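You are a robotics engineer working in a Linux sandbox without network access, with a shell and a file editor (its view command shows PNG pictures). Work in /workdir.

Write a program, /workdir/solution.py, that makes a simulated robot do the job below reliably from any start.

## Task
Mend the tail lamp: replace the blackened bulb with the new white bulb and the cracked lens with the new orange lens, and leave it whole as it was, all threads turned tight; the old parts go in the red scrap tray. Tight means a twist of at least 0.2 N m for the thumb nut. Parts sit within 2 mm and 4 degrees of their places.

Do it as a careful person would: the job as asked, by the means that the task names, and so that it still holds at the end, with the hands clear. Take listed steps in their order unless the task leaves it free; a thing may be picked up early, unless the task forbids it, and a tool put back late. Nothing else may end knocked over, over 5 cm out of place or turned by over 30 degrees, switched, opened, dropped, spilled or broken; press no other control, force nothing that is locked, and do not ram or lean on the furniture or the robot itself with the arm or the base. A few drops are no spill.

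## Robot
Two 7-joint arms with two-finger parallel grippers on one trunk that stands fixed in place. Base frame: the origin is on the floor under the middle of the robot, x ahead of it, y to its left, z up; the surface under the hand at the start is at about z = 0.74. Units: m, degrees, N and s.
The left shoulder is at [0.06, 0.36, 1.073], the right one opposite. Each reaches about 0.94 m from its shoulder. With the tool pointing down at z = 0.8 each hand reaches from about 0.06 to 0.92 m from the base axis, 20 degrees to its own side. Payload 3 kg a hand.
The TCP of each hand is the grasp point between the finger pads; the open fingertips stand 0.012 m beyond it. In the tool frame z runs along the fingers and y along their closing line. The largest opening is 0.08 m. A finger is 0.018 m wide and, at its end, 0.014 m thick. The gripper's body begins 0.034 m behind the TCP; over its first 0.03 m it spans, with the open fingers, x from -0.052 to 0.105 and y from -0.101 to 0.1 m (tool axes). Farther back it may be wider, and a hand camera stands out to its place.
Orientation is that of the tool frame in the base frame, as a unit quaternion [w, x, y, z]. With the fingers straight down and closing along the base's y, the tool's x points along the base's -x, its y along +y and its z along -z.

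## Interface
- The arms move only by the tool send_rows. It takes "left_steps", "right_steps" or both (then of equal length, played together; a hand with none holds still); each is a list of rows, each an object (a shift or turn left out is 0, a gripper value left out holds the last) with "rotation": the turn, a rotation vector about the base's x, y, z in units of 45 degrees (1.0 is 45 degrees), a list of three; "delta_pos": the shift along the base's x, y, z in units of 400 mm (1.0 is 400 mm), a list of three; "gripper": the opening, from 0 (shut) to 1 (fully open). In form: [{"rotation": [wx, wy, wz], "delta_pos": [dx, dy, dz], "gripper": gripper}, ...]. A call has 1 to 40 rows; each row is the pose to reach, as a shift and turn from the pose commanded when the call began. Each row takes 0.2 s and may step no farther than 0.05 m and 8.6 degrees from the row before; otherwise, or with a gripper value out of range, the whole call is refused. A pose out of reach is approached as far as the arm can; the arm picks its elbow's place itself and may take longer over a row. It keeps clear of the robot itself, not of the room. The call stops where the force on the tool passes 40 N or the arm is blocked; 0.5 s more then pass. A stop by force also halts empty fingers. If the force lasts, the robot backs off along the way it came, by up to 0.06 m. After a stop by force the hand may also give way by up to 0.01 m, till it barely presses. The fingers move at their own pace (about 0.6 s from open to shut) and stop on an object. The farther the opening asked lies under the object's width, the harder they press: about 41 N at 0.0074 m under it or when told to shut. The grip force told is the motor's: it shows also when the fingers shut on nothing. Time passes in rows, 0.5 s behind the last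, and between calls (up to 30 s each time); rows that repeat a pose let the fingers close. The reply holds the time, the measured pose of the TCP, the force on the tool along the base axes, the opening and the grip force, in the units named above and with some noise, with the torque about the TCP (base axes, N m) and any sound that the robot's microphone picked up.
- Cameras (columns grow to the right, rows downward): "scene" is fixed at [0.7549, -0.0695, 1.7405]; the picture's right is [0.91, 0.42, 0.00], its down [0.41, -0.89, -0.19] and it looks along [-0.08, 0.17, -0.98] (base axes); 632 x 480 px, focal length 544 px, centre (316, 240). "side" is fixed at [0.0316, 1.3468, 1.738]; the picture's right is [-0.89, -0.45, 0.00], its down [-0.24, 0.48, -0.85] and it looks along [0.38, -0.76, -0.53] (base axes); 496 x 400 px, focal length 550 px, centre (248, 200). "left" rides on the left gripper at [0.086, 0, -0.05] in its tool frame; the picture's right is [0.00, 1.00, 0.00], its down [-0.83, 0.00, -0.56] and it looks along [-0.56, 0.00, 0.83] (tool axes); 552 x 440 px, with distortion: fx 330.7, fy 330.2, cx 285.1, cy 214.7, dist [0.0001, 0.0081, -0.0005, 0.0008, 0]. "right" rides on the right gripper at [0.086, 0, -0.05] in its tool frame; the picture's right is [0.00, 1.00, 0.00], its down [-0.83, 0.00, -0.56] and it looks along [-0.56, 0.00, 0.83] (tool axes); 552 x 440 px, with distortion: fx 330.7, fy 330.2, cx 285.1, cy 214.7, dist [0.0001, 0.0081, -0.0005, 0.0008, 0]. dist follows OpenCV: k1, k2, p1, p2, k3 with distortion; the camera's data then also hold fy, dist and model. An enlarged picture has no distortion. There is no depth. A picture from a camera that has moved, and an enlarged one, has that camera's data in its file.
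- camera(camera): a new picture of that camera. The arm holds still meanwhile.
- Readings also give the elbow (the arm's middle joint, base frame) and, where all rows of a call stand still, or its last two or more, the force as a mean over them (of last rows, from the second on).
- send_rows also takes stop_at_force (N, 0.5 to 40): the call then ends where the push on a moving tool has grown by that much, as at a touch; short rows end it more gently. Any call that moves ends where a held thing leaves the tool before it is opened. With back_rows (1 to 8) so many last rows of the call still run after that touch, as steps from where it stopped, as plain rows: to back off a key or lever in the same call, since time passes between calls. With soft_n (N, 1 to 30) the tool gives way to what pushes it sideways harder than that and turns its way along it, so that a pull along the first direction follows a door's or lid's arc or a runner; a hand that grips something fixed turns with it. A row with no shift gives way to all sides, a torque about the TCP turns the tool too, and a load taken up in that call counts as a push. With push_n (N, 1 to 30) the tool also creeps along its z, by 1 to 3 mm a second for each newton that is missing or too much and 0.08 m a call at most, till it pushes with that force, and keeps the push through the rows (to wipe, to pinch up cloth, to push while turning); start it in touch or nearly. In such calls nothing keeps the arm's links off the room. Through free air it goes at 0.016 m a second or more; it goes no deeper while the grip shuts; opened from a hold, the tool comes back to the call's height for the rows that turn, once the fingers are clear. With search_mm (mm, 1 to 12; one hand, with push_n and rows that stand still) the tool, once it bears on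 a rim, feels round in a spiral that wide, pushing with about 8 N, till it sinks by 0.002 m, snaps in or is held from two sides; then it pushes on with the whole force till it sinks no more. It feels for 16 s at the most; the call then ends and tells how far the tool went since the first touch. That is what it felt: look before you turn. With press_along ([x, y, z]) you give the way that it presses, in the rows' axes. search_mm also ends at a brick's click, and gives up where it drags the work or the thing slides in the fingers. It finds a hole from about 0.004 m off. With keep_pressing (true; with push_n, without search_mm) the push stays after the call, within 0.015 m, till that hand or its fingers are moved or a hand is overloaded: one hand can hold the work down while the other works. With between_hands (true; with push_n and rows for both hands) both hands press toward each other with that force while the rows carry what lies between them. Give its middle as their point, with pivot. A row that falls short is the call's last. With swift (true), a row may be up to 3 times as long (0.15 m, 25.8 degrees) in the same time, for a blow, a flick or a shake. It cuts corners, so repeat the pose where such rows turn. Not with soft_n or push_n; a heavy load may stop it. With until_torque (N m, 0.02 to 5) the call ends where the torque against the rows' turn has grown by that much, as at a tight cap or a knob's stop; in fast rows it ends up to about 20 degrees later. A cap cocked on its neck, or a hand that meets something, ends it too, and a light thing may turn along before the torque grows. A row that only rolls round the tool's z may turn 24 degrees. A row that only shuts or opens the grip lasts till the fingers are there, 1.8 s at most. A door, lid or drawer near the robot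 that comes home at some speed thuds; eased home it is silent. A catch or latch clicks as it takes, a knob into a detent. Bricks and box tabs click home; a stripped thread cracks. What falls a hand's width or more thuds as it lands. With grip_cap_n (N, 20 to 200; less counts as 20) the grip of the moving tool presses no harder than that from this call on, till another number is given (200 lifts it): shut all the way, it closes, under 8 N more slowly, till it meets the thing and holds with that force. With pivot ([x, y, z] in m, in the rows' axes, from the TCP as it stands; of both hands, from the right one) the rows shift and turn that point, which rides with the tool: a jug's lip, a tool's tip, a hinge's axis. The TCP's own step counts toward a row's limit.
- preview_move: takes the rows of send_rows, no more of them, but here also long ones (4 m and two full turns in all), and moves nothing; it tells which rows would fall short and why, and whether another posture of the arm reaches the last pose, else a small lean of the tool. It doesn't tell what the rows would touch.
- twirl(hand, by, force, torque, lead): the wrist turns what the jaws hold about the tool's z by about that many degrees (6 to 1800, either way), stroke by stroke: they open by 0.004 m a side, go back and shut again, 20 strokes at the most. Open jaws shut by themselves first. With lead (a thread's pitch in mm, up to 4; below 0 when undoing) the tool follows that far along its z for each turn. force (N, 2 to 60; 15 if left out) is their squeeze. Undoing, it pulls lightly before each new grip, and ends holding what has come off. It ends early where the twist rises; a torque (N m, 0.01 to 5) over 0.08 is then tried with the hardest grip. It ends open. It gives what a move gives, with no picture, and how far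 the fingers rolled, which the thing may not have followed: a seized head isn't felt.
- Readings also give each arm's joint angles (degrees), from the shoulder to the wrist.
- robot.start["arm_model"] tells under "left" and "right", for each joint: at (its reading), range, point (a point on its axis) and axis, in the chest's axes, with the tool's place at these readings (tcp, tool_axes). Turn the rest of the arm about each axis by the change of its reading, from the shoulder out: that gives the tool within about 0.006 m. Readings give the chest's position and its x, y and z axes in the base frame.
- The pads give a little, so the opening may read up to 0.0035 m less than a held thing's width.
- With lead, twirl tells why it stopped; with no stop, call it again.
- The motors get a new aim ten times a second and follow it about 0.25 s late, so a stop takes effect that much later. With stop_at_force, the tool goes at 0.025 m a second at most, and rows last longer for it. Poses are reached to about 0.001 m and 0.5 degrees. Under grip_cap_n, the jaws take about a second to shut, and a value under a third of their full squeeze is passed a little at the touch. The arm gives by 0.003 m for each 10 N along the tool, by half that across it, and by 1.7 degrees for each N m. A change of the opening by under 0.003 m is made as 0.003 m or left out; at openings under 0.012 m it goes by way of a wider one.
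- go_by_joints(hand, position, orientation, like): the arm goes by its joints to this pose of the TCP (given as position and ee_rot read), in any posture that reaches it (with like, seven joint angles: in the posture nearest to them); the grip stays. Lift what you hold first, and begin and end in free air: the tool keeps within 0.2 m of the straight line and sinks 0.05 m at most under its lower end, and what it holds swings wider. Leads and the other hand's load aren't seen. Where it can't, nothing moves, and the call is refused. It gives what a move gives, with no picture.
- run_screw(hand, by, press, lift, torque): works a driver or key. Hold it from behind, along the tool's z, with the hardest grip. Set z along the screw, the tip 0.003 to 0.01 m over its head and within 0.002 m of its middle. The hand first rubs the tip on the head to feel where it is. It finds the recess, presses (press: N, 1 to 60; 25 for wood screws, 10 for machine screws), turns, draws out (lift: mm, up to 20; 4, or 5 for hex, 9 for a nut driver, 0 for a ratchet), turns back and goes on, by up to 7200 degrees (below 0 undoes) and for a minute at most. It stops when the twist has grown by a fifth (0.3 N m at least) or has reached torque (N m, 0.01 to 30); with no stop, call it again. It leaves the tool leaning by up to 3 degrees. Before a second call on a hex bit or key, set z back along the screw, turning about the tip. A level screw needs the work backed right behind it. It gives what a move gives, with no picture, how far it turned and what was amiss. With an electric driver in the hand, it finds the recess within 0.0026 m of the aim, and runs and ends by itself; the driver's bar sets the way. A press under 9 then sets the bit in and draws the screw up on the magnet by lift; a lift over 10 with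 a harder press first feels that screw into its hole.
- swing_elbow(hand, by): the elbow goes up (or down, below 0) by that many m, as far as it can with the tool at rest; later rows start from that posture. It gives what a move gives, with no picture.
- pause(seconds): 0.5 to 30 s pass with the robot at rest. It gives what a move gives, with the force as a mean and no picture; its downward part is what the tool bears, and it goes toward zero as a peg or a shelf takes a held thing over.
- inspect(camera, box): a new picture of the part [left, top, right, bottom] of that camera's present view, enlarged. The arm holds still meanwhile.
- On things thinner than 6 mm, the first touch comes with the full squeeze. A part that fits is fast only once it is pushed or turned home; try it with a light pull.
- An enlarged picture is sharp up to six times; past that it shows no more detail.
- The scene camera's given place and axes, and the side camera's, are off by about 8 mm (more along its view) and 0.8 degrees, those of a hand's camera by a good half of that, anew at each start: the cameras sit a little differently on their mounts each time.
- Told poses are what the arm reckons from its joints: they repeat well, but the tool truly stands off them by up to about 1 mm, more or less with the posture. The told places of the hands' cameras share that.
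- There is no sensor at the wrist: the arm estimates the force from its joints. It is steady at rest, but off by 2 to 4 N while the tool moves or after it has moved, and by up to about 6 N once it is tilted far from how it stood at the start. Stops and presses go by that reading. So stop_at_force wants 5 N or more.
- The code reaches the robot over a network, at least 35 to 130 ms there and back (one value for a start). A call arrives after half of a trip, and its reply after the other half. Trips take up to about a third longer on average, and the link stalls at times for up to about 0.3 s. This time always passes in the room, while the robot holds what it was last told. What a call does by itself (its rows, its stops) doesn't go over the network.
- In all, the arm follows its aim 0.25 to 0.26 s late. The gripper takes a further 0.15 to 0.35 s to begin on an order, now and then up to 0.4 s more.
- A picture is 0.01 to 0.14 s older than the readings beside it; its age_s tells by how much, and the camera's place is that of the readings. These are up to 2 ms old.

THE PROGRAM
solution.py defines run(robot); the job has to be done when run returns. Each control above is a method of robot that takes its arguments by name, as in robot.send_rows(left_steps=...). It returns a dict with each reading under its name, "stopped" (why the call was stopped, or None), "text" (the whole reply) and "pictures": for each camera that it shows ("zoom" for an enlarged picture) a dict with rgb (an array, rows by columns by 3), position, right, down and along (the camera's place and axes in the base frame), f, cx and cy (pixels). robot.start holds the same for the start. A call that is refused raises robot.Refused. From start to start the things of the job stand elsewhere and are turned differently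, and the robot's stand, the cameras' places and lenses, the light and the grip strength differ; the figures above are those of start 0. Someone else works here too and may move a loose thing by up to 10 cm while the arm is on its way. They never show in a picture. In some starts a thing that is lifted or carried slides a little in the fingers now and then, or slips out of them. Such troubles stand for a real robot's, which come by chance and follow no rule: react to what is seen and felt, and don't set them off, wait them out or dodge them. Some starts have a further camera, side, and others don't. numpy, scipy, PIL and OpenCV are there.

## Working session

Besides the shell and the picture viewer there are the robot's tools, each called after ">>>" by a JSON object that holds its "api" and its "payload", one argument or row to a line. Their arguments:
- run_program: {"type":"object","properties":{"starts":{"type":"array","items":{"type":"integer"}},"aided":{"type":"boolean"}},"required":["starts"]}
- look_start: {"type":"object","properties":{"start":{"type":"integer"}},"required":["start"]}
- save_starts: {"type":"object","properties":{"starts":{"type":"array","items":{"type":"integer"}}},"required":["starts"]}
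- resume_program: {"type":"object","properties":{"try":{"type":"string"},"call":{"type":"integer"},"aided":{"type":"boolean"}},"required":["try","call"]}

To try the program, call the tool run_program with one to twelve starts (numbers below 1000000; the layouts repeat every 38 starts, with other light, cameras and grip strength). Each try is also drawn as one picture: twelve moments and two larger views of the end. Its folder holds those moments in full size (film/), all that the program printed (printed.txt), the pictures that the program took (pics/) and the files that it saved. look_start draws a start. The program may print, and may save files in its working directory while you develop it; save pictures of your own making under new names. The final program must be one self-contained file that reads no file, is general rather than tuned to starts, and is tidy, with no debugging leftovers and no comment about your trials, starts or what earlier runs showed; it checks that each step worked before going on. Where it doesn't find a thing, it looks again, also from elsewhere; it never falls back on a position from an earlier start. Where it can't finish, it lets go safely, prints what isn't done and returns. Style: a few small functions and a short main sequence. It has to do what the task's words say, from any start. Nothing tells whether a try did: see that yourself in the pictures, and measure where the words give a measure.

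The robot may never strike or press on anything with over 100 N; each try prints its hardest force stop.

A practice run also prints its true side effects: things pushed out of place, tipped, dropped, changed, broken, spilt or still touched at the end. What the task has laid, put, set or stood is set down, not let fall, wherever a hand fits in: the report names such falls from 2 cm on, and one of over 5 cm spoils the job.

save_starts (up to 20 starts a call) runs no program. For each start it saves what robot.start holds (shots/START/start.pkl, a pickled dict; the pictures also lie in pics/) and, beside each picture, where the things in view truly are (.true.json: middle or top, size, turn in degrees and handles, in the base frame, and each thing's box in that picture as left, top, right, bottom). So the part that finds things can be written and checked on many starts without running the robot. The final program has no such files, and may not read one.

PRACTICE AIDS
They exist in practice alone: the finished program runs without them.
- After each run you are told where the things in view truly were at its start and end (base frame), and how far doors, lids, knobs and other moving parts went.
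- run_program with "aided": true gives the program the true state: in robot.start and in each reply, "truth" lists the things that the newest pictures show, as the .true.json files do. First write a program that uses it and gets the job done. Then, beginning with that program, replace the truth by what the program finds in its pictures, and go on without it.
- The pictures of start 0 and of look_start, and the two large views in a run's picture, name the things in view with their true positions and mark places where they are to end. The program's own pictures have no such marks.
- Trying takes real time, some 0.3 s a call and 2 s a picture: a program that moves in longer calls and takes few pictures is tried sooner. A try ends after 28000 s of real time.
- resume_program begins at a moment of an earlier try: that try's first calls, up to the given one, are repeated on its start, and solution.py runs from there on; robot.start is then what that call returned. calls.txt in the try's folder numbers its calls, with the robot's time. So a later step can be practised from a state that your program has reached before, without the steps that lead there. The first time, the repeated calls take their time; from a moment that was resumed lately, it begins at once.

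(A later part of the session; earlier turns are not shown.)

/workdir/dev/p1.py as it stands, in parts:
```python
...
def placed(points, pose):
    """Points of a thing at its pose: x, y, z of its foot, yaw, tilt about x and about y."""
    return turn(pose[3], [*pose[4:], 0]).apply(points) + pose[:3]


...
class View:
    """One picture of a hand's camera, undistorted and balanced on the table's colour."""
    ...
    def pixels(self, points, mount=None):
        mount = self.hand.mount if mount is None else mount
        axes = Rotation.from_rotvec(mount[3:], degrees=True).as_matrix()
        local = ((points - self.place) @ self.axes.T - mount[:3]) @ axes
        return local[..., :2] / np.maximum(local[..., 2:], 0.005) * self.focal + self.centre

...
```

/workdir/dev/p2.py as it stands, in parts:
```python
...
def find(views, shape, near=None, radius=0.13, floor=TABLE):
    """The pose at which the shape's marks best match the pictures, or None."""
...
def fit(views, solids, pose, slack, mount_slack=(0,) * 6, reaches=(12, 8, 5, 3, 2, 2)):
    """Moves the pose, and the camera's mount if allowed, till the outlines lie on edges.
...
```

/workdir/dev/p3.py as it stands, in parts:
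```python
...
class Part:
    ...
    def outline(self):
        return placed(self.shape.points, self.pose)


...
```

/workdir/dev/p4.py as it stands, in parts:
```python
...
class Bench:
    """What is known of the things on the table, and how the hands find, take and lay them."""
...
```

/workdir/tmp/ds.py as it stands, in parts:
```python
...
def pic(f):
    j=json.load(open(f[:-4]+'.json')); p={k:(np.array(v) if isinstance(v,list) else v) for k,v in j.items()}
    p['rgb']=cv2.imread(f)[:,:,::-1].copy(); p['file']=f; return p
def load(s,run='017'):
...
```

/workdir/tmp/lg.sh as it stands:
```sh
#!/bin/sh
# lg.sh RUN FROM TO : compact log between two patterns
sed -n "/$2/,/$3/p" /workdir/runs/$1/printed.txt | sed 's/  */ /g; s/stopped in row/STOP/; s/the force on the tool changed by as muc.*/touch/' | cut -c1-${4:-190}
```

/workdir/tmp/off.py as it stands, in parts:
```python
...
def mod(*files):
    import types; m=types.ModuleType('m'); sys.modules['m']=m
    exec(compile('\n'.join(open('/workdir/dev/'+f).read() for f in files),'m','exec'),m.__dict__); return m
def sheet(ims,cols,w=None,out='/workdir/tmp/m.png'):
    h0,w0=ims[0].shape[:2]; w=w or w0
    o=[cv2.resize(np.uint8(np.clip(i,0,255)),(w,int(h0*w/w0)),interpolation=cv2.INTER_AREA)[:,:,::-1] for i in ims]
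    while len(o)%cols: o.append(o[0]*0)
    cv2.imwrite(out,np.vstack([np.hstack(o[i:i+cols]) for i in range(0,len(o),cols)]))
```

>>> {"api": "resume_program", "payload": {
  "try": "022_start13",
  "call": 206,
  "aided": true
}}

```text
start 13: the program ran to its end; ended at 938 s after 239 calls; force stops 0; side effects: none; picture: runs/023_start13/film.png
truly, at the start (base frame, m): tail lamp body middle [0.814, 0.099, 0.766], turned -102.0 degrees; orange lens middle [0.708, 0.304, 0.76], turned -3.0 degrees; red lens middle [0.814, 0.099, 0.782], turned -102.0 degrees; white lens middle [0.802, 0.039, 0.782], turned -102.0 degrees; chrome bezel middle [0.814, 0.099, 0.773], turned -102.0 degrees; white bulb middle [0.785, 0.278, 0.751], turned -99.0 degrees; thumb nut middle [0.836, 0.203, 0.786], turned -102.0 degrees; thumb nut middle [0.793, -0.004, 0.786], turned -102.0 degrees; cracked lens middle [0.827, 0.16, 0.782], turned -102.0 degrees; red scrap tray inside top [0.82, -0.155, 0.744], turned -90.0 degrees; red scrap tray middle [0.82, -0.155, 0.755], turned -90.0 degrees; drilled block middle [0.84, 0.435, 0.749], turned -90.0 degrees
truly, at the end (base frame, m): tail lamp body middle [0.813, 0.098, 0.766], turned -103.0 degrees; orange lens middle [0.826, 0.158, 0.782], turned -3.0 degrees; red lens middle [0.813, 0.098, 0.782], turned -103.0 degrees; white lens middle [0.8, 0.038, 0.782], turned -103.0 degrees; chrome bezel middle [0.813, 0.098, 0.773], turned -103.0 degrees; thumb nut middle [0.836, 0.202, 0.786], turned 123.0 degrees; thumb nut middle [0.79, -0.005, 0.786], turned -26.0 degrees; blackened bulb middle [0.793, -0.125, 0.766], turned -89.0 degrees; cracked lens middle [0.811, -0.172, 0.764], turned -165.0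 degrees; red scrap tray inside top [0.818, -0.155, 0.744], turned -90.0 degrees
n<screw_on<attempt [ 0.6478 -0.0795  0.7925] [-140.2    0.3] F [-2.2, 0.7, 0.9] Tz -0.31 w 0.023 j3 18  
 892.5 #417 l grip<tighten<screw_on [ 0.6488 -0.0795  0.7929] [-140.2    0.3] F [-1.1, 1.0, 1.0] Tz -0.27 w 0.032 j3 18  
 898.1 #421 l grip<clasp<tighten [ 0.6484 -0.0798  0.7923] [-60.5   0.2] F [1.0, 1.0, 0.0] Tz -0.13 w 0.0241 j3 4  
 901.9 #422 l tighten<screw_on<attempt [ 0.6476 -0.0794  0.792 ] [-140.2   -0.3] F [-1.7, -0.9, 2.6] Tz -0.08 w 0.0241 j3 18  
 903.4 #423 l grip<tighten<screw_on [ 0.6485 -0.08    0.792 ] [-140.2   -0.3] F [-0.3, 1.4, 1.3] Tz -0.23 w 0.0322 j3 18  
 907.3 #425 l grip<clasp<tighten [ 0.6482 -0.0795  0.7921] [-60.4   0.3] F [-0.6, -0.4, 0.6] Tz -0.42 w 0.0247 j3 3  
 908.4 #426 l tighten<screw_on<attempt [ 0.6482 -0.0795  0.7921] [-67.6   0.2] F [-0.9, 2.4, 1.8] Tz -0.26 w 0.0247 j3 5 stopped in row 3 (left hand): the torque grew by the amount asked; the 
 909.5 #427 l grip<tighten<screw_on [ 0.6481 -0.0795  0.7921] [-67.6   0.2] F [-0.6, 1.2, 1.1] Tz -0.23 w 0.0317 j3 5  
 912.0 #429 l shift<back_off<screw_on [ 0.6481 -0.0798  0.8383] [-100.2    0.1] F [-0.6, 1.3, -0.3] Tz -0.26 w 0.0317 j3 12  
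=====  912.0 #429 put_lamp_back []
 914.0 #431    fit track lamp [0.6679 0.0235 0.74  ] [-100.3    0.     0. ] m 0.84 moved [ 0.5 -0.9  0. ] ('ERR', [0.9, -1.5], 0.766, -100.0, 0) 
 914.0    plan slide_lamp [0.6786 0.0826 0.7715] -100.3 0.0
 915.3 #433    fit track lamp [0.6671 0.0235 0.74  ] [-100.3    0.     0. ] m 0.81 moved [-0.8 -0.1  0. ] ('ERR', [0.1, -1.5], 0.766, -100.0, 0) 
 919.0 #435 l go<lower<slide_lamp [0.6785 0.083  0.7734] [-100.2    0.2] F [-0.5, 0.2, 2.1] Tz -0.24 w 0.0799 j3 10  
 921.6 #437 l grip<clasp<slide_lamp [0.6772 0.0825 0.772 ] [-100.4   -0.2] F [-2.5, 0.5, 2.2] Tz -0.08 w 0.0639 j3 10  
 926.6 #438 l go<slide_lamp<put_lamp_back [0.7725 0.1282 0.7717] [-101.8   -0.1] F [-8.2, -1.2, 3.3] Tz -0.5 w 0.0639 j3 10  
 929.5 #439 l go<slide_lamp<put_lamp_back [0.8256 0.1553 0.7715] [-102.3    0.1] F [-9.4, -0.7, 4.8] Tz -0.69 w 0.0639 j3 10  
 930.7 #440 l grip<let_go<slide_lamp [0.8268 0.1566 0.7719] [-101.9   -0.3] F [-1.0, 1.4, 1.6] Tz -0.33 w 0.0799 j3 9  
 931.6 #441 l shift<back_off<slide_lamp [0.8263 0.1559 0.8309] [-101.9   -0.3] F [0.0, 1.6, 0.4] Tz -0.14 w 0.0799 j3 10  
 933.0 #443    fit track lamp [0.8125 0.0973 0.74  ] [257.5   0.    0. ] m 0.82 moved [-0.3  0.6  0. ] ('ERR', [-0.5, -0.7], 0.766, -103.0, 0) 
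=====  933.0 #443 <lambda> []
=====  937.5 #445 <lambda> []
The tail lamp is mended.
```

```bash
cd /workdir; tmp/lg.sh 023_start13 "=====.*fit_bulb" "=====.*put_lamp" 170 | grep -v -E "grip<let_go|back_off|m 0\.[0-4]" | cut -c1-170 | head -150
```

```text
===== 476.9 #207 fit_bulb []
 484.4 #211 fit track lamp [0.668 0.0242 0.74 ] [-100.5 0. 0. ] m 0.91 moved [-1. -1.8 0. ] ('ERR', [0.0, -0.8], 0.766, -100.0, 0) 
 484.4 plan reach_for [0.7783 0.283 0.759 ] 315.8 0.0
 486.9 #213 fit measure new bulb [0.7767 0.2837 0.753 ] [317.6 0. 0. ] m 0.68 moved [-6.1 0.7 0. ] ('ERR', [-8.3, 5.7], 0.751, -99.0, 80) 
 491.8 #217 l go<lower<reach_for [0.7769 0.2836 0.7601] [-42.5 -0.1] F [0.6, 0.7, 1.7] Tz -0.09 w 0.0419 j3 -3 
 494.3 #219 l grip<clasp<pick [0.777 0.2838 0.759 ] [-41.9 -0.1] F [0.6, 0.0, 1.7] Tz -0.27 w 0.0238 j3 -3 
 495.2 #220 l shift<pick<fetch [0.7765 0.2831 0.785 ] [-41.9 -0.1] F [0.1, 1.0, 0.4] Tz -0.21 w 0.0238 j3 -3 
 495.2 plan set_down [0.6151 0.2949 0.759 ] 317.6 0.0
 499.3 #222 l go<set_down<park [0.6146 0.2952 0.7668] [-42.6 0.2] F [-0.3, 0.9, 2.6] Tz -0.09 w 0.0238 j3 -3 
 501.3 #223 l shift<touch_down<set_down [0.6147 0.2952 0.7591] [-42.6 0.2] F [0.4, 0.0, 2.1] Tz -0.04 w 0.0238 j3 -3 STOP 7 (left hand): touch
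 503.4 plan reach_for [0.6146 0.2953 0.759 ] 317.6 25.0
 504.7 #227 fit measure new bulb [0.6143 0.2946 0.753 ] [318.9 0. 0. ] m 0.93 moved [-6.2 2.3 0. ] ('ERR', [-7.7, 5.6], 0.751, -99.0, 80) 
 509.4 #230 l go<lower<reach_for [0.6142 0.2953 0.7606] [-41. 25.2] F [-1.2, 0.5, 2.9] Tz -0.21 w 0.0427 j3 32 
 511.9 #232 l grip<clasp<pick [0.615 0.2943 0.7592] [-40.7 24.6] F [-1.2, 1.2, 0.3] Tz -0.21 w 0.0238 j3 31 
 512.6 #233 l shift<pick<fetch [0.615 0.2946 0.7839] [-40.7 24.6] F [-0.4, 0.4, -0.1] Tz -0.01 w 0.0238 j3 31 
 512.6 plan set_down [0.6134 0.289 0.7715] -105 -55.0
 518.3 #235 l go<set_down<park [0.6129 0.2885 0.7792] [-104.4 -55.1] F [0.6, 2.0, 3.8] Tz -0.21 w 0.0238 j3 -18 
 520.1 #236 l shift<touch_down<set_down [0.6127 0.2884 0.7731] [-104.4 -55. ] F [1.1, 0.0, 3.8] Tz -0.11 w 0.0238 j3 -18 STOP 6 (left hand): touch
 522.2 plan reach_for [0.6143 0.2944 0.777 ] -100.5 0.0
 524.6 #240 fit measure new bulb [0.6144 0.2936 0.771 ] [0. 0. 0.] m 0.86 moved [-1.1 2.7 0. ] ('ERR', [-0.6, -0.4], 0.762, -120.0, 0) 
 529.4 #244 l go<lower<reach_for [0.6143 0.2939 0.7795] [-100.4 0.3] F [-0.1, -0.1, 2.9] Tz -0.04 w 0.0427 j3 6 
 532.0 #246 l grip<clasp<pick [0.6145 0.2934 0.7768] [-100.4 0. ] F [-0.6, 1.3, 2.0] Tz -0.09 w 0.0238 j3 6 
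 532.7 #247 l shift<pick<fetch [0.6144 0.2933 0.8021] [-100.4 -0.2] F [0.6, 0.3, -0.7] Tz -0.27 w 0.0238 j3 7 
 535.1 #249 fit track lamp [0.6683 0.0246 0.74 ] [-100.3 0. 0. ] m 0.75 moved [0.3 0.4 0. ] ('ERR', [0.3, -0.4], 0.766, -100.0, 0) 
 538.6 #251 l go<offer<fit_bulb [0.6793 0.085 0.8038] [-100.6 0.2] F [-0.6, 0.2, 2.3] Tz -0.26 w 0.0238 j3 8 
 543.8 #255 l shift<touch_down<offer [0.6791 0.0855 0.7843] [-100.6 -0.2] F [-0.2, 0.7, 2.5] Tz -0.27 w 0.0238 j3 8 STOP 12 (left hand): touch
 544.8 #256 l shift<press<fit_bulb [0.6792 0.0854 0.7842] [-100.6 -0.2] F [-1.3, 1.2, 6.2] Tz -0.27 w 0.0238 j3 8 
 545.7 #257 l shift<press<fit_bulb [0.6792 0.0854 0.7841] [-100.6 -0.2] F [-2.3, 1.6, 8.4] Tz -0.26 w 0.0238 j3 8 
 546.7 #258 l shift<press<fit_bulb [0.6792 0.0853 0.7841] [-100.6 -0.2] F [-3.1, 2.0, 10.3] Tz -0.26 w 0.0238 j3 8 
 547.6 #259 l shift<press<fit_bulb [0.6793 0.0851 0.784 ] [-100.6 -0.2] F [-4.7, 2.6, 14.2] Tz -0.25 w 0.0238 j3 8 
 548.6 #260 l shift<press<fit_bulb [0.6792 0.0846 0.784 ] [-100.6 -0.2] F [-5.3, 3.0, 16.1] Tz -0.25 w 0.0238 j3 8 
 549.5 #261 l shift<press<fit_bulb [0.6793 0.0846 0.7839] [-100.5 -0.3] F [-5.2, 2.5, 19.0] Tz -0.25 w 0.0238 j3 8 
 550.5 #262 l shift<press<fit_bulb [0.6793 0.0845 0.7838] [-100.5 -0.2] F [-6.4, 3.1, 21.1] Tz -0.25 w 0.0238 j3 8 
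 551.5 #263 l shift<press<fit_bulb [0.6793 0.0849 0.7827] [-100.5 -0.1] F [-8.1, 4.6, 23.2] Tz -0.22 w 0.0238 j3 8 ['heard: snap']
 552.2 #264 l shift<fit_bulb<attempt [0.6793 0.0849 0.7827] [-100.5 -0.2] F [-1.2, 1.6, 5.5] Tz -0.23 w 0.0238 j3 8 
===== 554.1 #266 fit_part ['new lens', 0.006]
 555.5 #268 fit track lamp [0.6684 0.0235 0.74 ] [-100.5 0. 0. ] m 0.93 moved [ 0.1 -1.1 0. ] ('ERR', [0.4, -1.5], 0.766, -100.0, 0) 
 555.5 plan reach_for [0.7085 0.3022 0.765 ] -100.5 0.0
 558.0 #270 fit measure new lens [0.7077 0.2992 0.74 ] [0. 0. 0.] m 0.51 moved [ 2.1 -0. 0. ] ('ERR', [-0.3, -4.8], 0.76, -3.0, 0) 
 562.8 #274 l go<lower<reach_for [0.7075 0.2994 0.7674] [-100.9 -0. ] F [0.2, 0.6, 1.2] Tz -0.2 w 0.0616 j3 6 
 565.0 #276 l grip<clasp<pick [0.7084 0.2995 0.7647] [-100.3 0. ] F [-0.9, 1.0, 2.0] Tz -0.29 w 0.0436 j3 5 
 566.0 #277 l shift<pick<fetch [0.7081 0.2991 0.7895] [-100.3 0. ] F [0.0, 1.0, 0.3] Tz -0.48 w 0.0436 j3 6 
 568.4 #279 fit track lamp [0.6685 0.0236 0.74 ] [-100.5 0. 0. ] m 0.71 moved [0.1 0.1 0. ] ('ERR', [0.5, -1.4], 0.766, -100.0, 0) 
 572.4 #282 l go<offer<fit_part [0.6797 0.0853 0.7981] [-100.9 0.1] F [0.2, -0.5, 2.1] Tz -0.16 w 0.0436 j3 8 
 576.4 #286 l shift<touch_down<offer [0.6802 0.0851 0.7926] [-100.6 -0.2] F [0.3, 1.1, 1.8] Tz -0.2 w 0.0436 j3 8 STOP 6 (left hand): touch
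 585.3 #287 l offer<fit_part<attempt [0.6763 0.0818 0.7868] [-100. 0.5] F [-0.4, 1.0, 1.5] Tz -0.28 w 0.0434 j3 8 STOP 3 (left hand): it sank and bears again, or is held 
===== 587.8 #289 fit_part ['bezel', 0.024]
 589.0 #291 fit track lamp [0.6671 0.024 0.74 ] [-99.9 0. 0. ] m 0.83 moved [-1.4 0.4 0. ] ('ERR', [0.1, -2.0], 0.766, -100.0, 0) 
 589.0 plan reach_for [0.6904 0.4899 0.7538] -75.7 0.0
 592.8 #293 fit measure bezel [0.6909 0.4887 0.74 ] [103.7 0. 0. ] m 0.97 moved [ 0.4 -1.2 0. ] ('ERR', [0.9, -1.3], 0.745, -76.0, 0) 
 597.7 #297 l go<lower<reach_for [0.6904 0.4889 0.7559] [-75.8 0.1] F [-0.2, -1.1, 2.4] Tz -0.2 w 0.074 j3 0 
 600.1 #299 l grip<clasp<pick [0.6906 0.4886 0.7539] [-76.4 -0.1] F [0.0, 0.1, 2.3] Tz -0.11 w 0.0567 j3 0 
 601.0 #300 l shift<pick<fetch [0.691 0.4884 0.7783] [-76.4 -0. ] F [0.9, -0.4, -2.0] Tz -0.45 w 0.0567 j3 0 
 605.0 #302 fit track lamp [0.6672 0.0236 0.74 ] [-99.5 0. 0. ] m 0.75 moved [ 0.1 -0.4 0. ] ('ERR', [0.2, -2.4], 0.766, -100.0, 0) 
 609.8 #307 l go<offer<fit_part [0.6668 0.0239 0.8112] [-100. -0.1] F [-0.2, 0.5, 0.3] Tz -0.22 w 0.0567 j3 8 
 615.2 #310 l shift<touch_down<offer [0.6673 0.0235 0.7827] [-100.1 -0.1] F [-1.2, 0.0, -0.2] Tz -0.17 w 0.0567 j3 7 STOP 16 (left hand): touch
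===== 617.3 #312 screw_on ['thumb nut']
 618.7 #314 fit track lamp [0.6677 0.0246 0.74 ] [-99.8 0. 0. ] m 0.79 moved [0.5 1.1 0. ] ('ERR', [0.7, -1.4], 0.766, -100.0, 0) 
 618.7 plan reach_for [0.6756 0.235 0.7545] -99.8 0.0
 620.8 #316 fit measure thumb nut [0.6759 0.2336 0.74 ] [0. 0. 0.] m 0.92 moved [-0.2 2.6 0. ] ('ERR', [-0.1, -1.4], 0.747, -110.0, 0) 
 624.9 #319 l go<lower<reach_for [0.6759 0.2336 0.7564] [-100.1 0.1] F [0.7, -0.3, 2.4] Tz -0.21 w 0.0418 j3 6 
 627.2 #321 l grip<clasp<pick [0.6758 0.2339 0.7542] [-99.6 -0.3] F [-0.8, 0.0, 0.9] Tz -0.28 w 0.0245 j3 6 
 627.9 #322 l shift<pick<fetch [0.6757 0.2335 0.7786] [-99.6 -0.2] F [-0.2, 0.6, -1.0] Tz -0.18 w 0.0245 j3 6 
 629.5 #324 fit track lamp [0.6674 0.0246 0.74 ] [-99.8 0. 0. ] m 0.74 moved [-0.3 0. 0. ] ('ERR', [0.4, -1.4], 0.766, -100.0, 0) 
 632.1 #327 l go<offer<screw_on [0.6848 0.1286 0.8117] [-99.7 0.1] F [-0.1, 0.8, 1.8] Tz -0.18 w 0.0245 j3 7 
 636.6 #331 l shift<touch_down<offer [0.6849 0.129 0.7985] [-100.2 0.2] F [1.5, 0.0, 2.6] Tz -0.11 w 0.0245 j3 7 STOP 8 (left hand): touch
 637.7 #332 l grip<screw_on<attempt [0.6856 0.1296 0.7985] [-100.2 0.2] F [0.0, 0.6, 1.8] Tz 0.02 w 0.0324 j3 7 
 652.3 #335 l strokes<screw_on<attempt [0.6859 0.1299 0.7976] [-59.3 -0. ] F [0.3, 0.8, 0.1] Tz -0.24 w 0.0322 j3 0 
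 665.3 #336 l strokes<screw_on<attempt [0.6856 0.1302 0.7971] [-59.5 -0.1] F [-0.5, -0.8, 0.8] Tz -0.24 w 0.0322 j3 0 
 678.2 #337 l strokes<screw_on<attempt [0.6861 0.1298 0.796 ] [-59.3 0.3] F [0.9, -0.1, 0.9] Tz -0.13 w 0.0324 j3 1 
 689.9 #338 l strokes<screw_on<attempt [0.6854 0.1295 0.7951] [-59.7 -0.2] F [-0.2, 0.6, 0.7] Tz -0.25 w 0.0324 j3 0 
 701.7 #339 l strokes<screw_on<attempt [0.6858 0.1296 0.7946] [-59.5 0.2] F [0.9, 1.6, -0.2] Tz -0.38 w 0.0324 j3 0 
 714.2 #340 l strokes<screw_on<attempt [0.6859 0.1304 0.7931] [-59.4 0.1] F [0.4, 0.7, 0.9] Tz -0.4 w 0.0324 j3 0 
 717.7 #344 l grip<clasp<tighten [0.6849 0.1296 0.7932] [-59.9 -0.1] F [-2.2, 0.4, 2.6] Tz -0.23 w 0.0247 j3 1 
 721.4 #345 l tighten<screw_on<attempt [0.6845 0.1297 0.793 ] [-140.1 -0.1] F [0.2, 0.2, 0.8] Tz -0.14 w 0.0247 j3 15 
 722.6 #346 l grip<tighten<screw_on [0.6851 0.1291 0.7932] [-140.2 -0.1] F [-0.2, 0.2, -0.8] Tz -0.15 w 0.0317 j3 15 
 728.0 #350 l grip<clasp<tighten [0.6857 0.1301 0.7921] [-59.7 0.1] F [-1.0, 0.9, 0.7] Tz -0.21 w 0.0247 j3 1 
 731.8 #351 l tighten<screw_on<attempt [0.6858 0.1301 0.7919] [-139.8 -0.1] F [-0.4, 0.2, 0.9] Tz -0.36 w 0.0247 j3 15 
 732.7 #352 l grip<tighten<screw_on [0.6858 0.13 0.7919] [-139.8 -0.1] F [-0.3, -0.4, 0.9] Tz -0.37 w 0.0317 j3 15 
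 738.1 #356 l grip<clasp<tighten [0.6861 0.1296 0.7923] [-59.5 0.4] F [-0.6, 1.3, 1.6] Tz -0.3 w 0.0238 j3 1 
 742.6 #357 l tighten<screw_on<attempt [0.6852 0.1297 0.7919] [-139.6 0.3] F [-2.9, 3.3, 2.8] Tz -0.25 w 0.023 j3 15 
 743.8 #358 l grip<tighten<screw_on [0.6857 0.1292 0.7923] [-139.6 0.4] F [-0.7, 0.6, 1.1] Tz -0.33 w 0.032 j3 15 
 749.2 #362 l grip<clasp<tighten [0.6859 0.129 0.7927] [-60. 0.3] F [0.3, -0.2, 1.0] Tz -0.27 w 0.0241 j3 1 
 754.2 #363 l tighten<screw_on<attempt [0.6852 0.1293 0.7924] [-140. 0.3] F [-3.5, -1.0, 0.4] Tz -0.11 w 0.0241 j3 16 
 755.6 #364 l grip<tighten<screw_on [0.6856 0.1293 0.7929] [-140. 0.3] F [-0.6, 1.2, 0.0] Tz -0.21 w 0.032 j3 16 
 761.0 #368 l grip<clasp<tighten [0.6856 0.1295 0.7924] [-60.2 -0.1] F [1.6, 2.3, 1.1] Tz -0.13 w 0.0247 j3 0 
 765.6 #369 l tighten<screw_on<attempt [0.685 0.1295 0.7923] [-139.8 -0.3] F [0.5, 0.0, 0.5] Tz -0.05 w 0.0247 j3 16 
 766.7 #370 l grip<tighten<screw_on [0.685 0.1296 0.7923] [-140.4 -0.3] F [0.3, 0.5, 0.3] Tz -0.18 w 0.0317 j3 16 
 772.1 #374 l grip<clasp<tighten [0.6859 0.1293 0.7929] [-60. -0.1] F [-1.1, -0.3, 2.0] Tz -0.27 w 0.0239 j3 0 
 773.7 #375 l tighten<screw_on<attempt [0.6856 0.1293 0.7929] [-77. -0.1] F [0.6, 2.0, 0.2] Tz -0.37 w 0.023 j3 4 STOP 5 (left hand): the torque grew by the amount asked;
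 775.1 #376 l grip<tighten<screw_on [0.6856 0.1293 0.7929] [-76.4 -0.1] F [0.4, 1.7, 0.2] Tz -0.19 w 0.032 j3 4 
===== 778.9 #380 screw_on ['thumb nut']
 780.8 #382 fit track lamp [0.6677 0.0242 0.74 ] [-99.9 0. 0. ] m 0.83 moved [ 0.2 -0.4 0. ] ('ERR', [0.7, -1.8], 0.766, -100.0, 0) 
 780.8 plan reach_for [0.6448 0.3849 0.7545] -99.9 0.0
 783.7 #384 fit measure thumb nut [0.6449 0.3844 0.74 ] [0. 0. 0.] m 0.92 moved [-0.4 1.9 0. ] ('ERR', [-0.1, -0.6], 0.747, -122.0, 0) 
 788.7 #388 l go<lower<reach_for [0.6451 0.3847 0.7561] [-100. 0.1] F [-0.1, 1.2, 1.9] Tz -0.37 w 0.0419 j3 5 
 791.0 #390 l grip<clasp<pick [0.645 0.3846 0.7551] [-100. 0.1] F [-0.5, 1.2, 1.4] Tz -0.28 w 0.0232 j3 5 
 791.8 #391 l shift<pick<fetch [0.645 0.3846 0.7801] [-100. -0.] F [0.9, 1.1, -1.1] Tz -0.22 w 0.0232 j3 5 
 795.8 #393 fit track lamp [0.6674 0.0244 0.74 ] [-100.3 0. 0. ] m 0.58 moved [-0.2 0.2 0. ] ('ERR', [0.4, -1.6], 0.766, -100.0, 0) 
 799.9 #398 l go<offer<screw_on [ 0.6485 -0.0798 0.8126] [-100. -0.2] F [-0.4, 0.3, 2.5] Tz -0.22 w 0.0232 j3 9 
 804.3 #402 l shift<touch_down<offer [ 0.6486 -0.0796 0.7994] [-100. -0.2] F [-0.3, 0.4, 2.7] Tz -0.26 w 0.0232 j3 9 STOP 8 (left hand): touch
 805.8 #403 l grip<screw_on<attempt [ 0.6486 -0.0796 0.7994] [-100. -0.2] F [-0.4, 0.7, 2.6] Tz -0.25 w 0.0322 j3 9 
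 821.0 #406 l strokes<screw_on<attempt [ 0.6483 -0.0794 0.7976] [-60.4 0.3] F [-0.4, 0.8, 1.1] Tz -0.39 w 0.032 j3 3 
 833.3 #407 l strokes<screw_on<attempt [ 0.6481 -0.0797 0.7968] [-60.1 0.2] F [-0.9, 0.7, -0.2] Tz -0.17 w 0.032 j3 3 
 845.5 #408 l strokes<screw_on<attempt [ 0.6486 -0.0793 0.7963] [-60.3 0.2] F [-0.7, 0.9, -0.3] Tz -0.27 w 0.0319 j3 2 
 858.8 #409 l strokes<screw_on<attempt [ 0.6481 -0.0796 0.7939] [-60.4 0.1] F [-0.4, 0.9, 1.7] Tz -0.23 w 0.032 j3 3 
 871.3 #410 l strokes<screw_on<attempt [ 0.648 -0.0796 0.7929] [-60.5 0.1] F [0.1, 1.3, 0.5] Tz -0.23 w 0.032 j3 4 
 883.6 #411 l strokes<screw_on<attempt [ 0.6482 -0.0794 0.7925] [-60.1 0.2] F [-0.5, 0.4, -0.4] Tz -0.17 w 0.032 j3 4 
 887.8 #415 l grip<clasp<tighten [ 0.6484 -0.0797 0.7929] [-60.1 0.2] F [-1.4, 0.6, 1.2] Tz -0.14 w 0.0238 j3 4 
 891.5 #416 l tighten<screw_on<attempt [ 0.6478 -0.0795 0.7925] [-140.2 0.3] F [-2.2, 0.7, 0.9] Tz -0.31 w 0.023 j3 18 
 892.5 #417 l grip<tighten<screw_on [ 0.6488 -0.0795 0.7929] [-140.2 0.3] F [-1.1, 1.0, 1.0] Tz -0.27 w 0.032 j3 18 
 898.1 #421 l grip<clasp<tighten [ 0.6484 -0.0798 0.7923] [-60.5 0.2] F [1.0, 1.0, 0.0] Tz -0.13 w 0.0241 j3 4 
 901.9 #422 l tighten<screw_on<attempt [ 0.6476 -0.0794 0.792 ] [-140.2 -0.3] F [-1.7, -0.9, 2.6] Tz -0.08 w 0.0241 j3 18 
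 903.4 #423 l grip<tighten<screw_on [ 0.6485 -0.08 0.792 ] [-140.2 -0.3] F [-0.3, 1.4, 1.3] Tz -0.23 w 0.0322 j3 18 
 907.3 #425 l grip<clasp<tighten [ 0.6482 -0.0795 0.7921] [-60.4 0.3] F [-0.6, -0.4, 0.6] Tz -0.42 w 0.0247 j3 3 
 908.4 #426 l tighten<screw_on<attempt [ 0.6482 -0.0795 0.7921] [-67.6 0.2] F [-0.9, 2.4, 1.8] Tz -0.26 w 0.0247 j3 5 STOP 3 (left hand): the torque grew by the amount as
 909.5 #427 l grip<tighten<screw_on [ 0.6481 -0.0795 0.7921] [-67.6 0.2] F [-0.6, 1.2, 1.1] Tz -0.23 w 0.0317 j3 5 
===== 912.0 #429 put_lamp_back []
```

View /workdir/runs/023_start13/film.png

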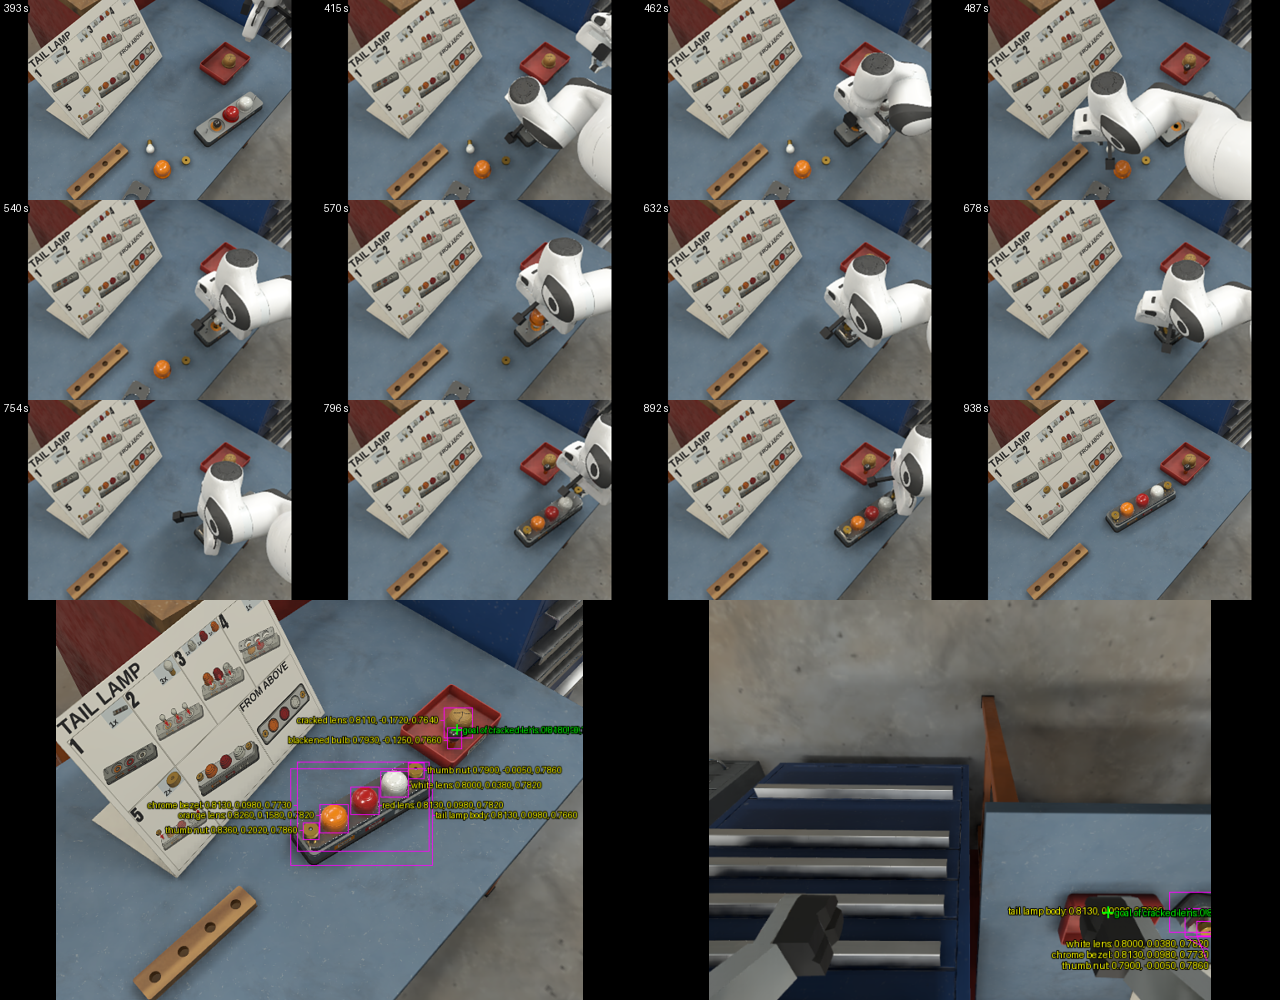

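```bash
cd /workdir && cat tmp/off.py | head -50; cat tmp/ds.py | head -40; nproc
```

```text
import sys; sys.path.insert(0,'/workdir/tmp')
from ds import *
np.set_printoptions(precision=4,suppress=True,linewidth=200)
class FH:
    def __init__(s): s.gain=None; s.mount=np.zeros(6)
    def load_solids(s): return []
def views(M,s,run='017',mounts=None):
    log,T=load(s,run); H={'left':FH(),'right':FH()}
    for l in log:
        h=H[l['hand']]
        if mounts: h.mount=np.array(mounts[l['hand']])
        h.rot=Rot.from_quat(l['quat']); h.pos=np.array(l['pos']); h.opening=l['w']
        l['view']=M.View(h,l['pic'])
    return log,T,H
def mod(*files):
    import types; m=types.ModuleType('m'); sys.modules['m']=m
    exec(compile('\n'.join(open('/workdir/dev/'+f).read() for f in files),'m','exec'),m.__dict__); return m
def sheet(ims,cols,w=None,out='/workdir/tmp/m.png'):
    h0,w0=ims[0].shape[:2]; w=w or w0
    o=[cv2.resize(np.uint8(np.clip(i,0,255)),(w,int(h0*w/w0)),interpolation=cv2.INTER_AREA)[:,:,::-1] for i in ims]
    while len(o)%cols: o.append(o[0]*0)
    cv2.imwrite(out,np.vstack([np.hstack(o[i:i+cols]) for i in range(0,len(o),cols)]))
import json,glob,numpy as np,cv2,os
from scipy.spatial.transform import Rotation as Rot
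STARTS=(2,3,8,13,15,17,18,20,23,27,31,36)
def pic(f):
    j=json.load(open(f[:-4]+'.json')); p={k:(np.array(v) if isinstance(v,list) else v) for k,v in j.items()}
    p['rgb']=cv2.imread(f)[:,:,::-1].copy(); p['file']=f; return p
def load(s,run='017'):
    d=f'/workdir/runs/{run}_start{s}'; log=json.load(open(d+'/log.json'))
    g=sorted(x for x in glob.glob(d+'/pics/*.png') if '/000_' not in x)
    assert len(g)==len(log)
    T={}
    for f,l in zip(g,log):
        l['pic']=pic(f)
        for t in l['truth']:
            if 'centre' in t: T[t['name']+(str(t['centre']) if 'nut' in t['name'] else '')]=t
    return log,T
2
```

```bash
cd /workdir && cat > tmp/lv.py <<'EOF'
import sys,pickle,glob,json,types
sys.path.insert(0,'/workdir/tmp')
from off import mod,sheet
from ds import pic
import numpy as np,cv2
from scipy.spatial.transform import Rotation as Rot
np.set_printoptions(precision=4,suppress=True,linewidth=200)
def M(): return mod('p1.py','p2.py','p3.py','p4.py','p5.py')
class R:
    start={'left_position':[0.5,0.3,0.95],'left_ee_rot':[0,0,1,0],'right_position':[0.4,-0.42,1.04],'right_ee_rot':[0,0,1,0],'left_gripper_width':0.04,'right_gripper_width':0.08}
def entries(run):
    d='/workdir/runs/'+run; log=pickle.load(open(d+'/log.pkl','rb'))
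    g=sorted((x for x in glob.glob(d+'/pics/*.png') if '/000_' not in x),key=lambda f:int(f.split('/')[-1].split('_')[0]))
    g=g[-len(log):]
    assert len(g)==len(log),(len(g),len(log))
    for l,f in zip(log,g): l['file']=f
    return log
def bench(m,l,**k):
    b=m.Bench(R); h=b.left if l['hand']=='left' else b.right; n=h.name
    h.readings.update({n+'_position':l['pos'],n+'_ee_rot':np.roll(l['quat'],1),n+'_gripper_width':l['w']})
    h.mount,h.gain=l['mount'],l['gain']; b.lamp=l['lamp']
    for p,(place,pose,lying) in zip(b.parts,l['places']): p.place,p.pose,p.shape=place,pose,p.shapes[int(lying)]
    if l['load']: h.load,h.hang,h.load_turn=b.parts[l['load'][0]],l['load'][1],Rot.from_quat(l['load'][2])
    P=pic(l['file']); v=m.View(h,P,**k); v.rgb=P['rgb']
    return b,h,v
def draw(m,v,solids,pose,im=None,col=(0,255,0),k=2):
    if im is None: im=cv2.resize(v.rgb,None,fx=k,fy=k,interpolation=cv2.INTER_CUBIC)
    pts,_=m.outline(v,solids,pose,v.hand.mount)
    for p in v.pixels(m.placed(pts,pose)): cv2.circle(im,tuple(np.int32(np.rint((p+0.5)*k-0.5))),1,col,-1)
    return im
def true(l,name):
    return [t for t in l['truth'] or [] if t['name']==name and 'centre' in t]
EOF
cat > tmp/t1.py <<'EOF'
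from lv import *
m=M(); ims=[]
for l in entries('023_start13'):
    if l['n'] in (270,):
        b,h,v=bench(m,l); p=b.new_lens; t=true(l,'orange lens')[0]
        rough=m.find([v],p.shape,p.pose,0.015); print(p.pose,rough,t['centre'])
        fine,_,mm=m.fit([v],p.shape.solids,rough,[0.004,0.004,0,0,0,0]); print(fine,mm)
        im=draw(m,v,p.shape.solids,fine); ims.append(im)
        fine,_,mm=m.fit([v],p.shape.solids,p.pose,[0.004,0.004,0,0,0,0]); print(fine,mm)
        ims.append(draw(m,v,p.shape.solids,fine))
sheet(ims,2,800)
EOF
cd tmp && python3 t1.py
```

```text
[0.7085 0.3022 0.74   0.     0.     0.    ] [0.7055 0.2992 0.74   0.     0.     0.    ] [0.708, 0.304, 0.76]
[0.7077 0.2992 0.74   0.     0.     0.    ] 0.5050505050505051
[0.7082 0.3025 0.74   0.     0.     0.    ] 0.9191919191919192
```

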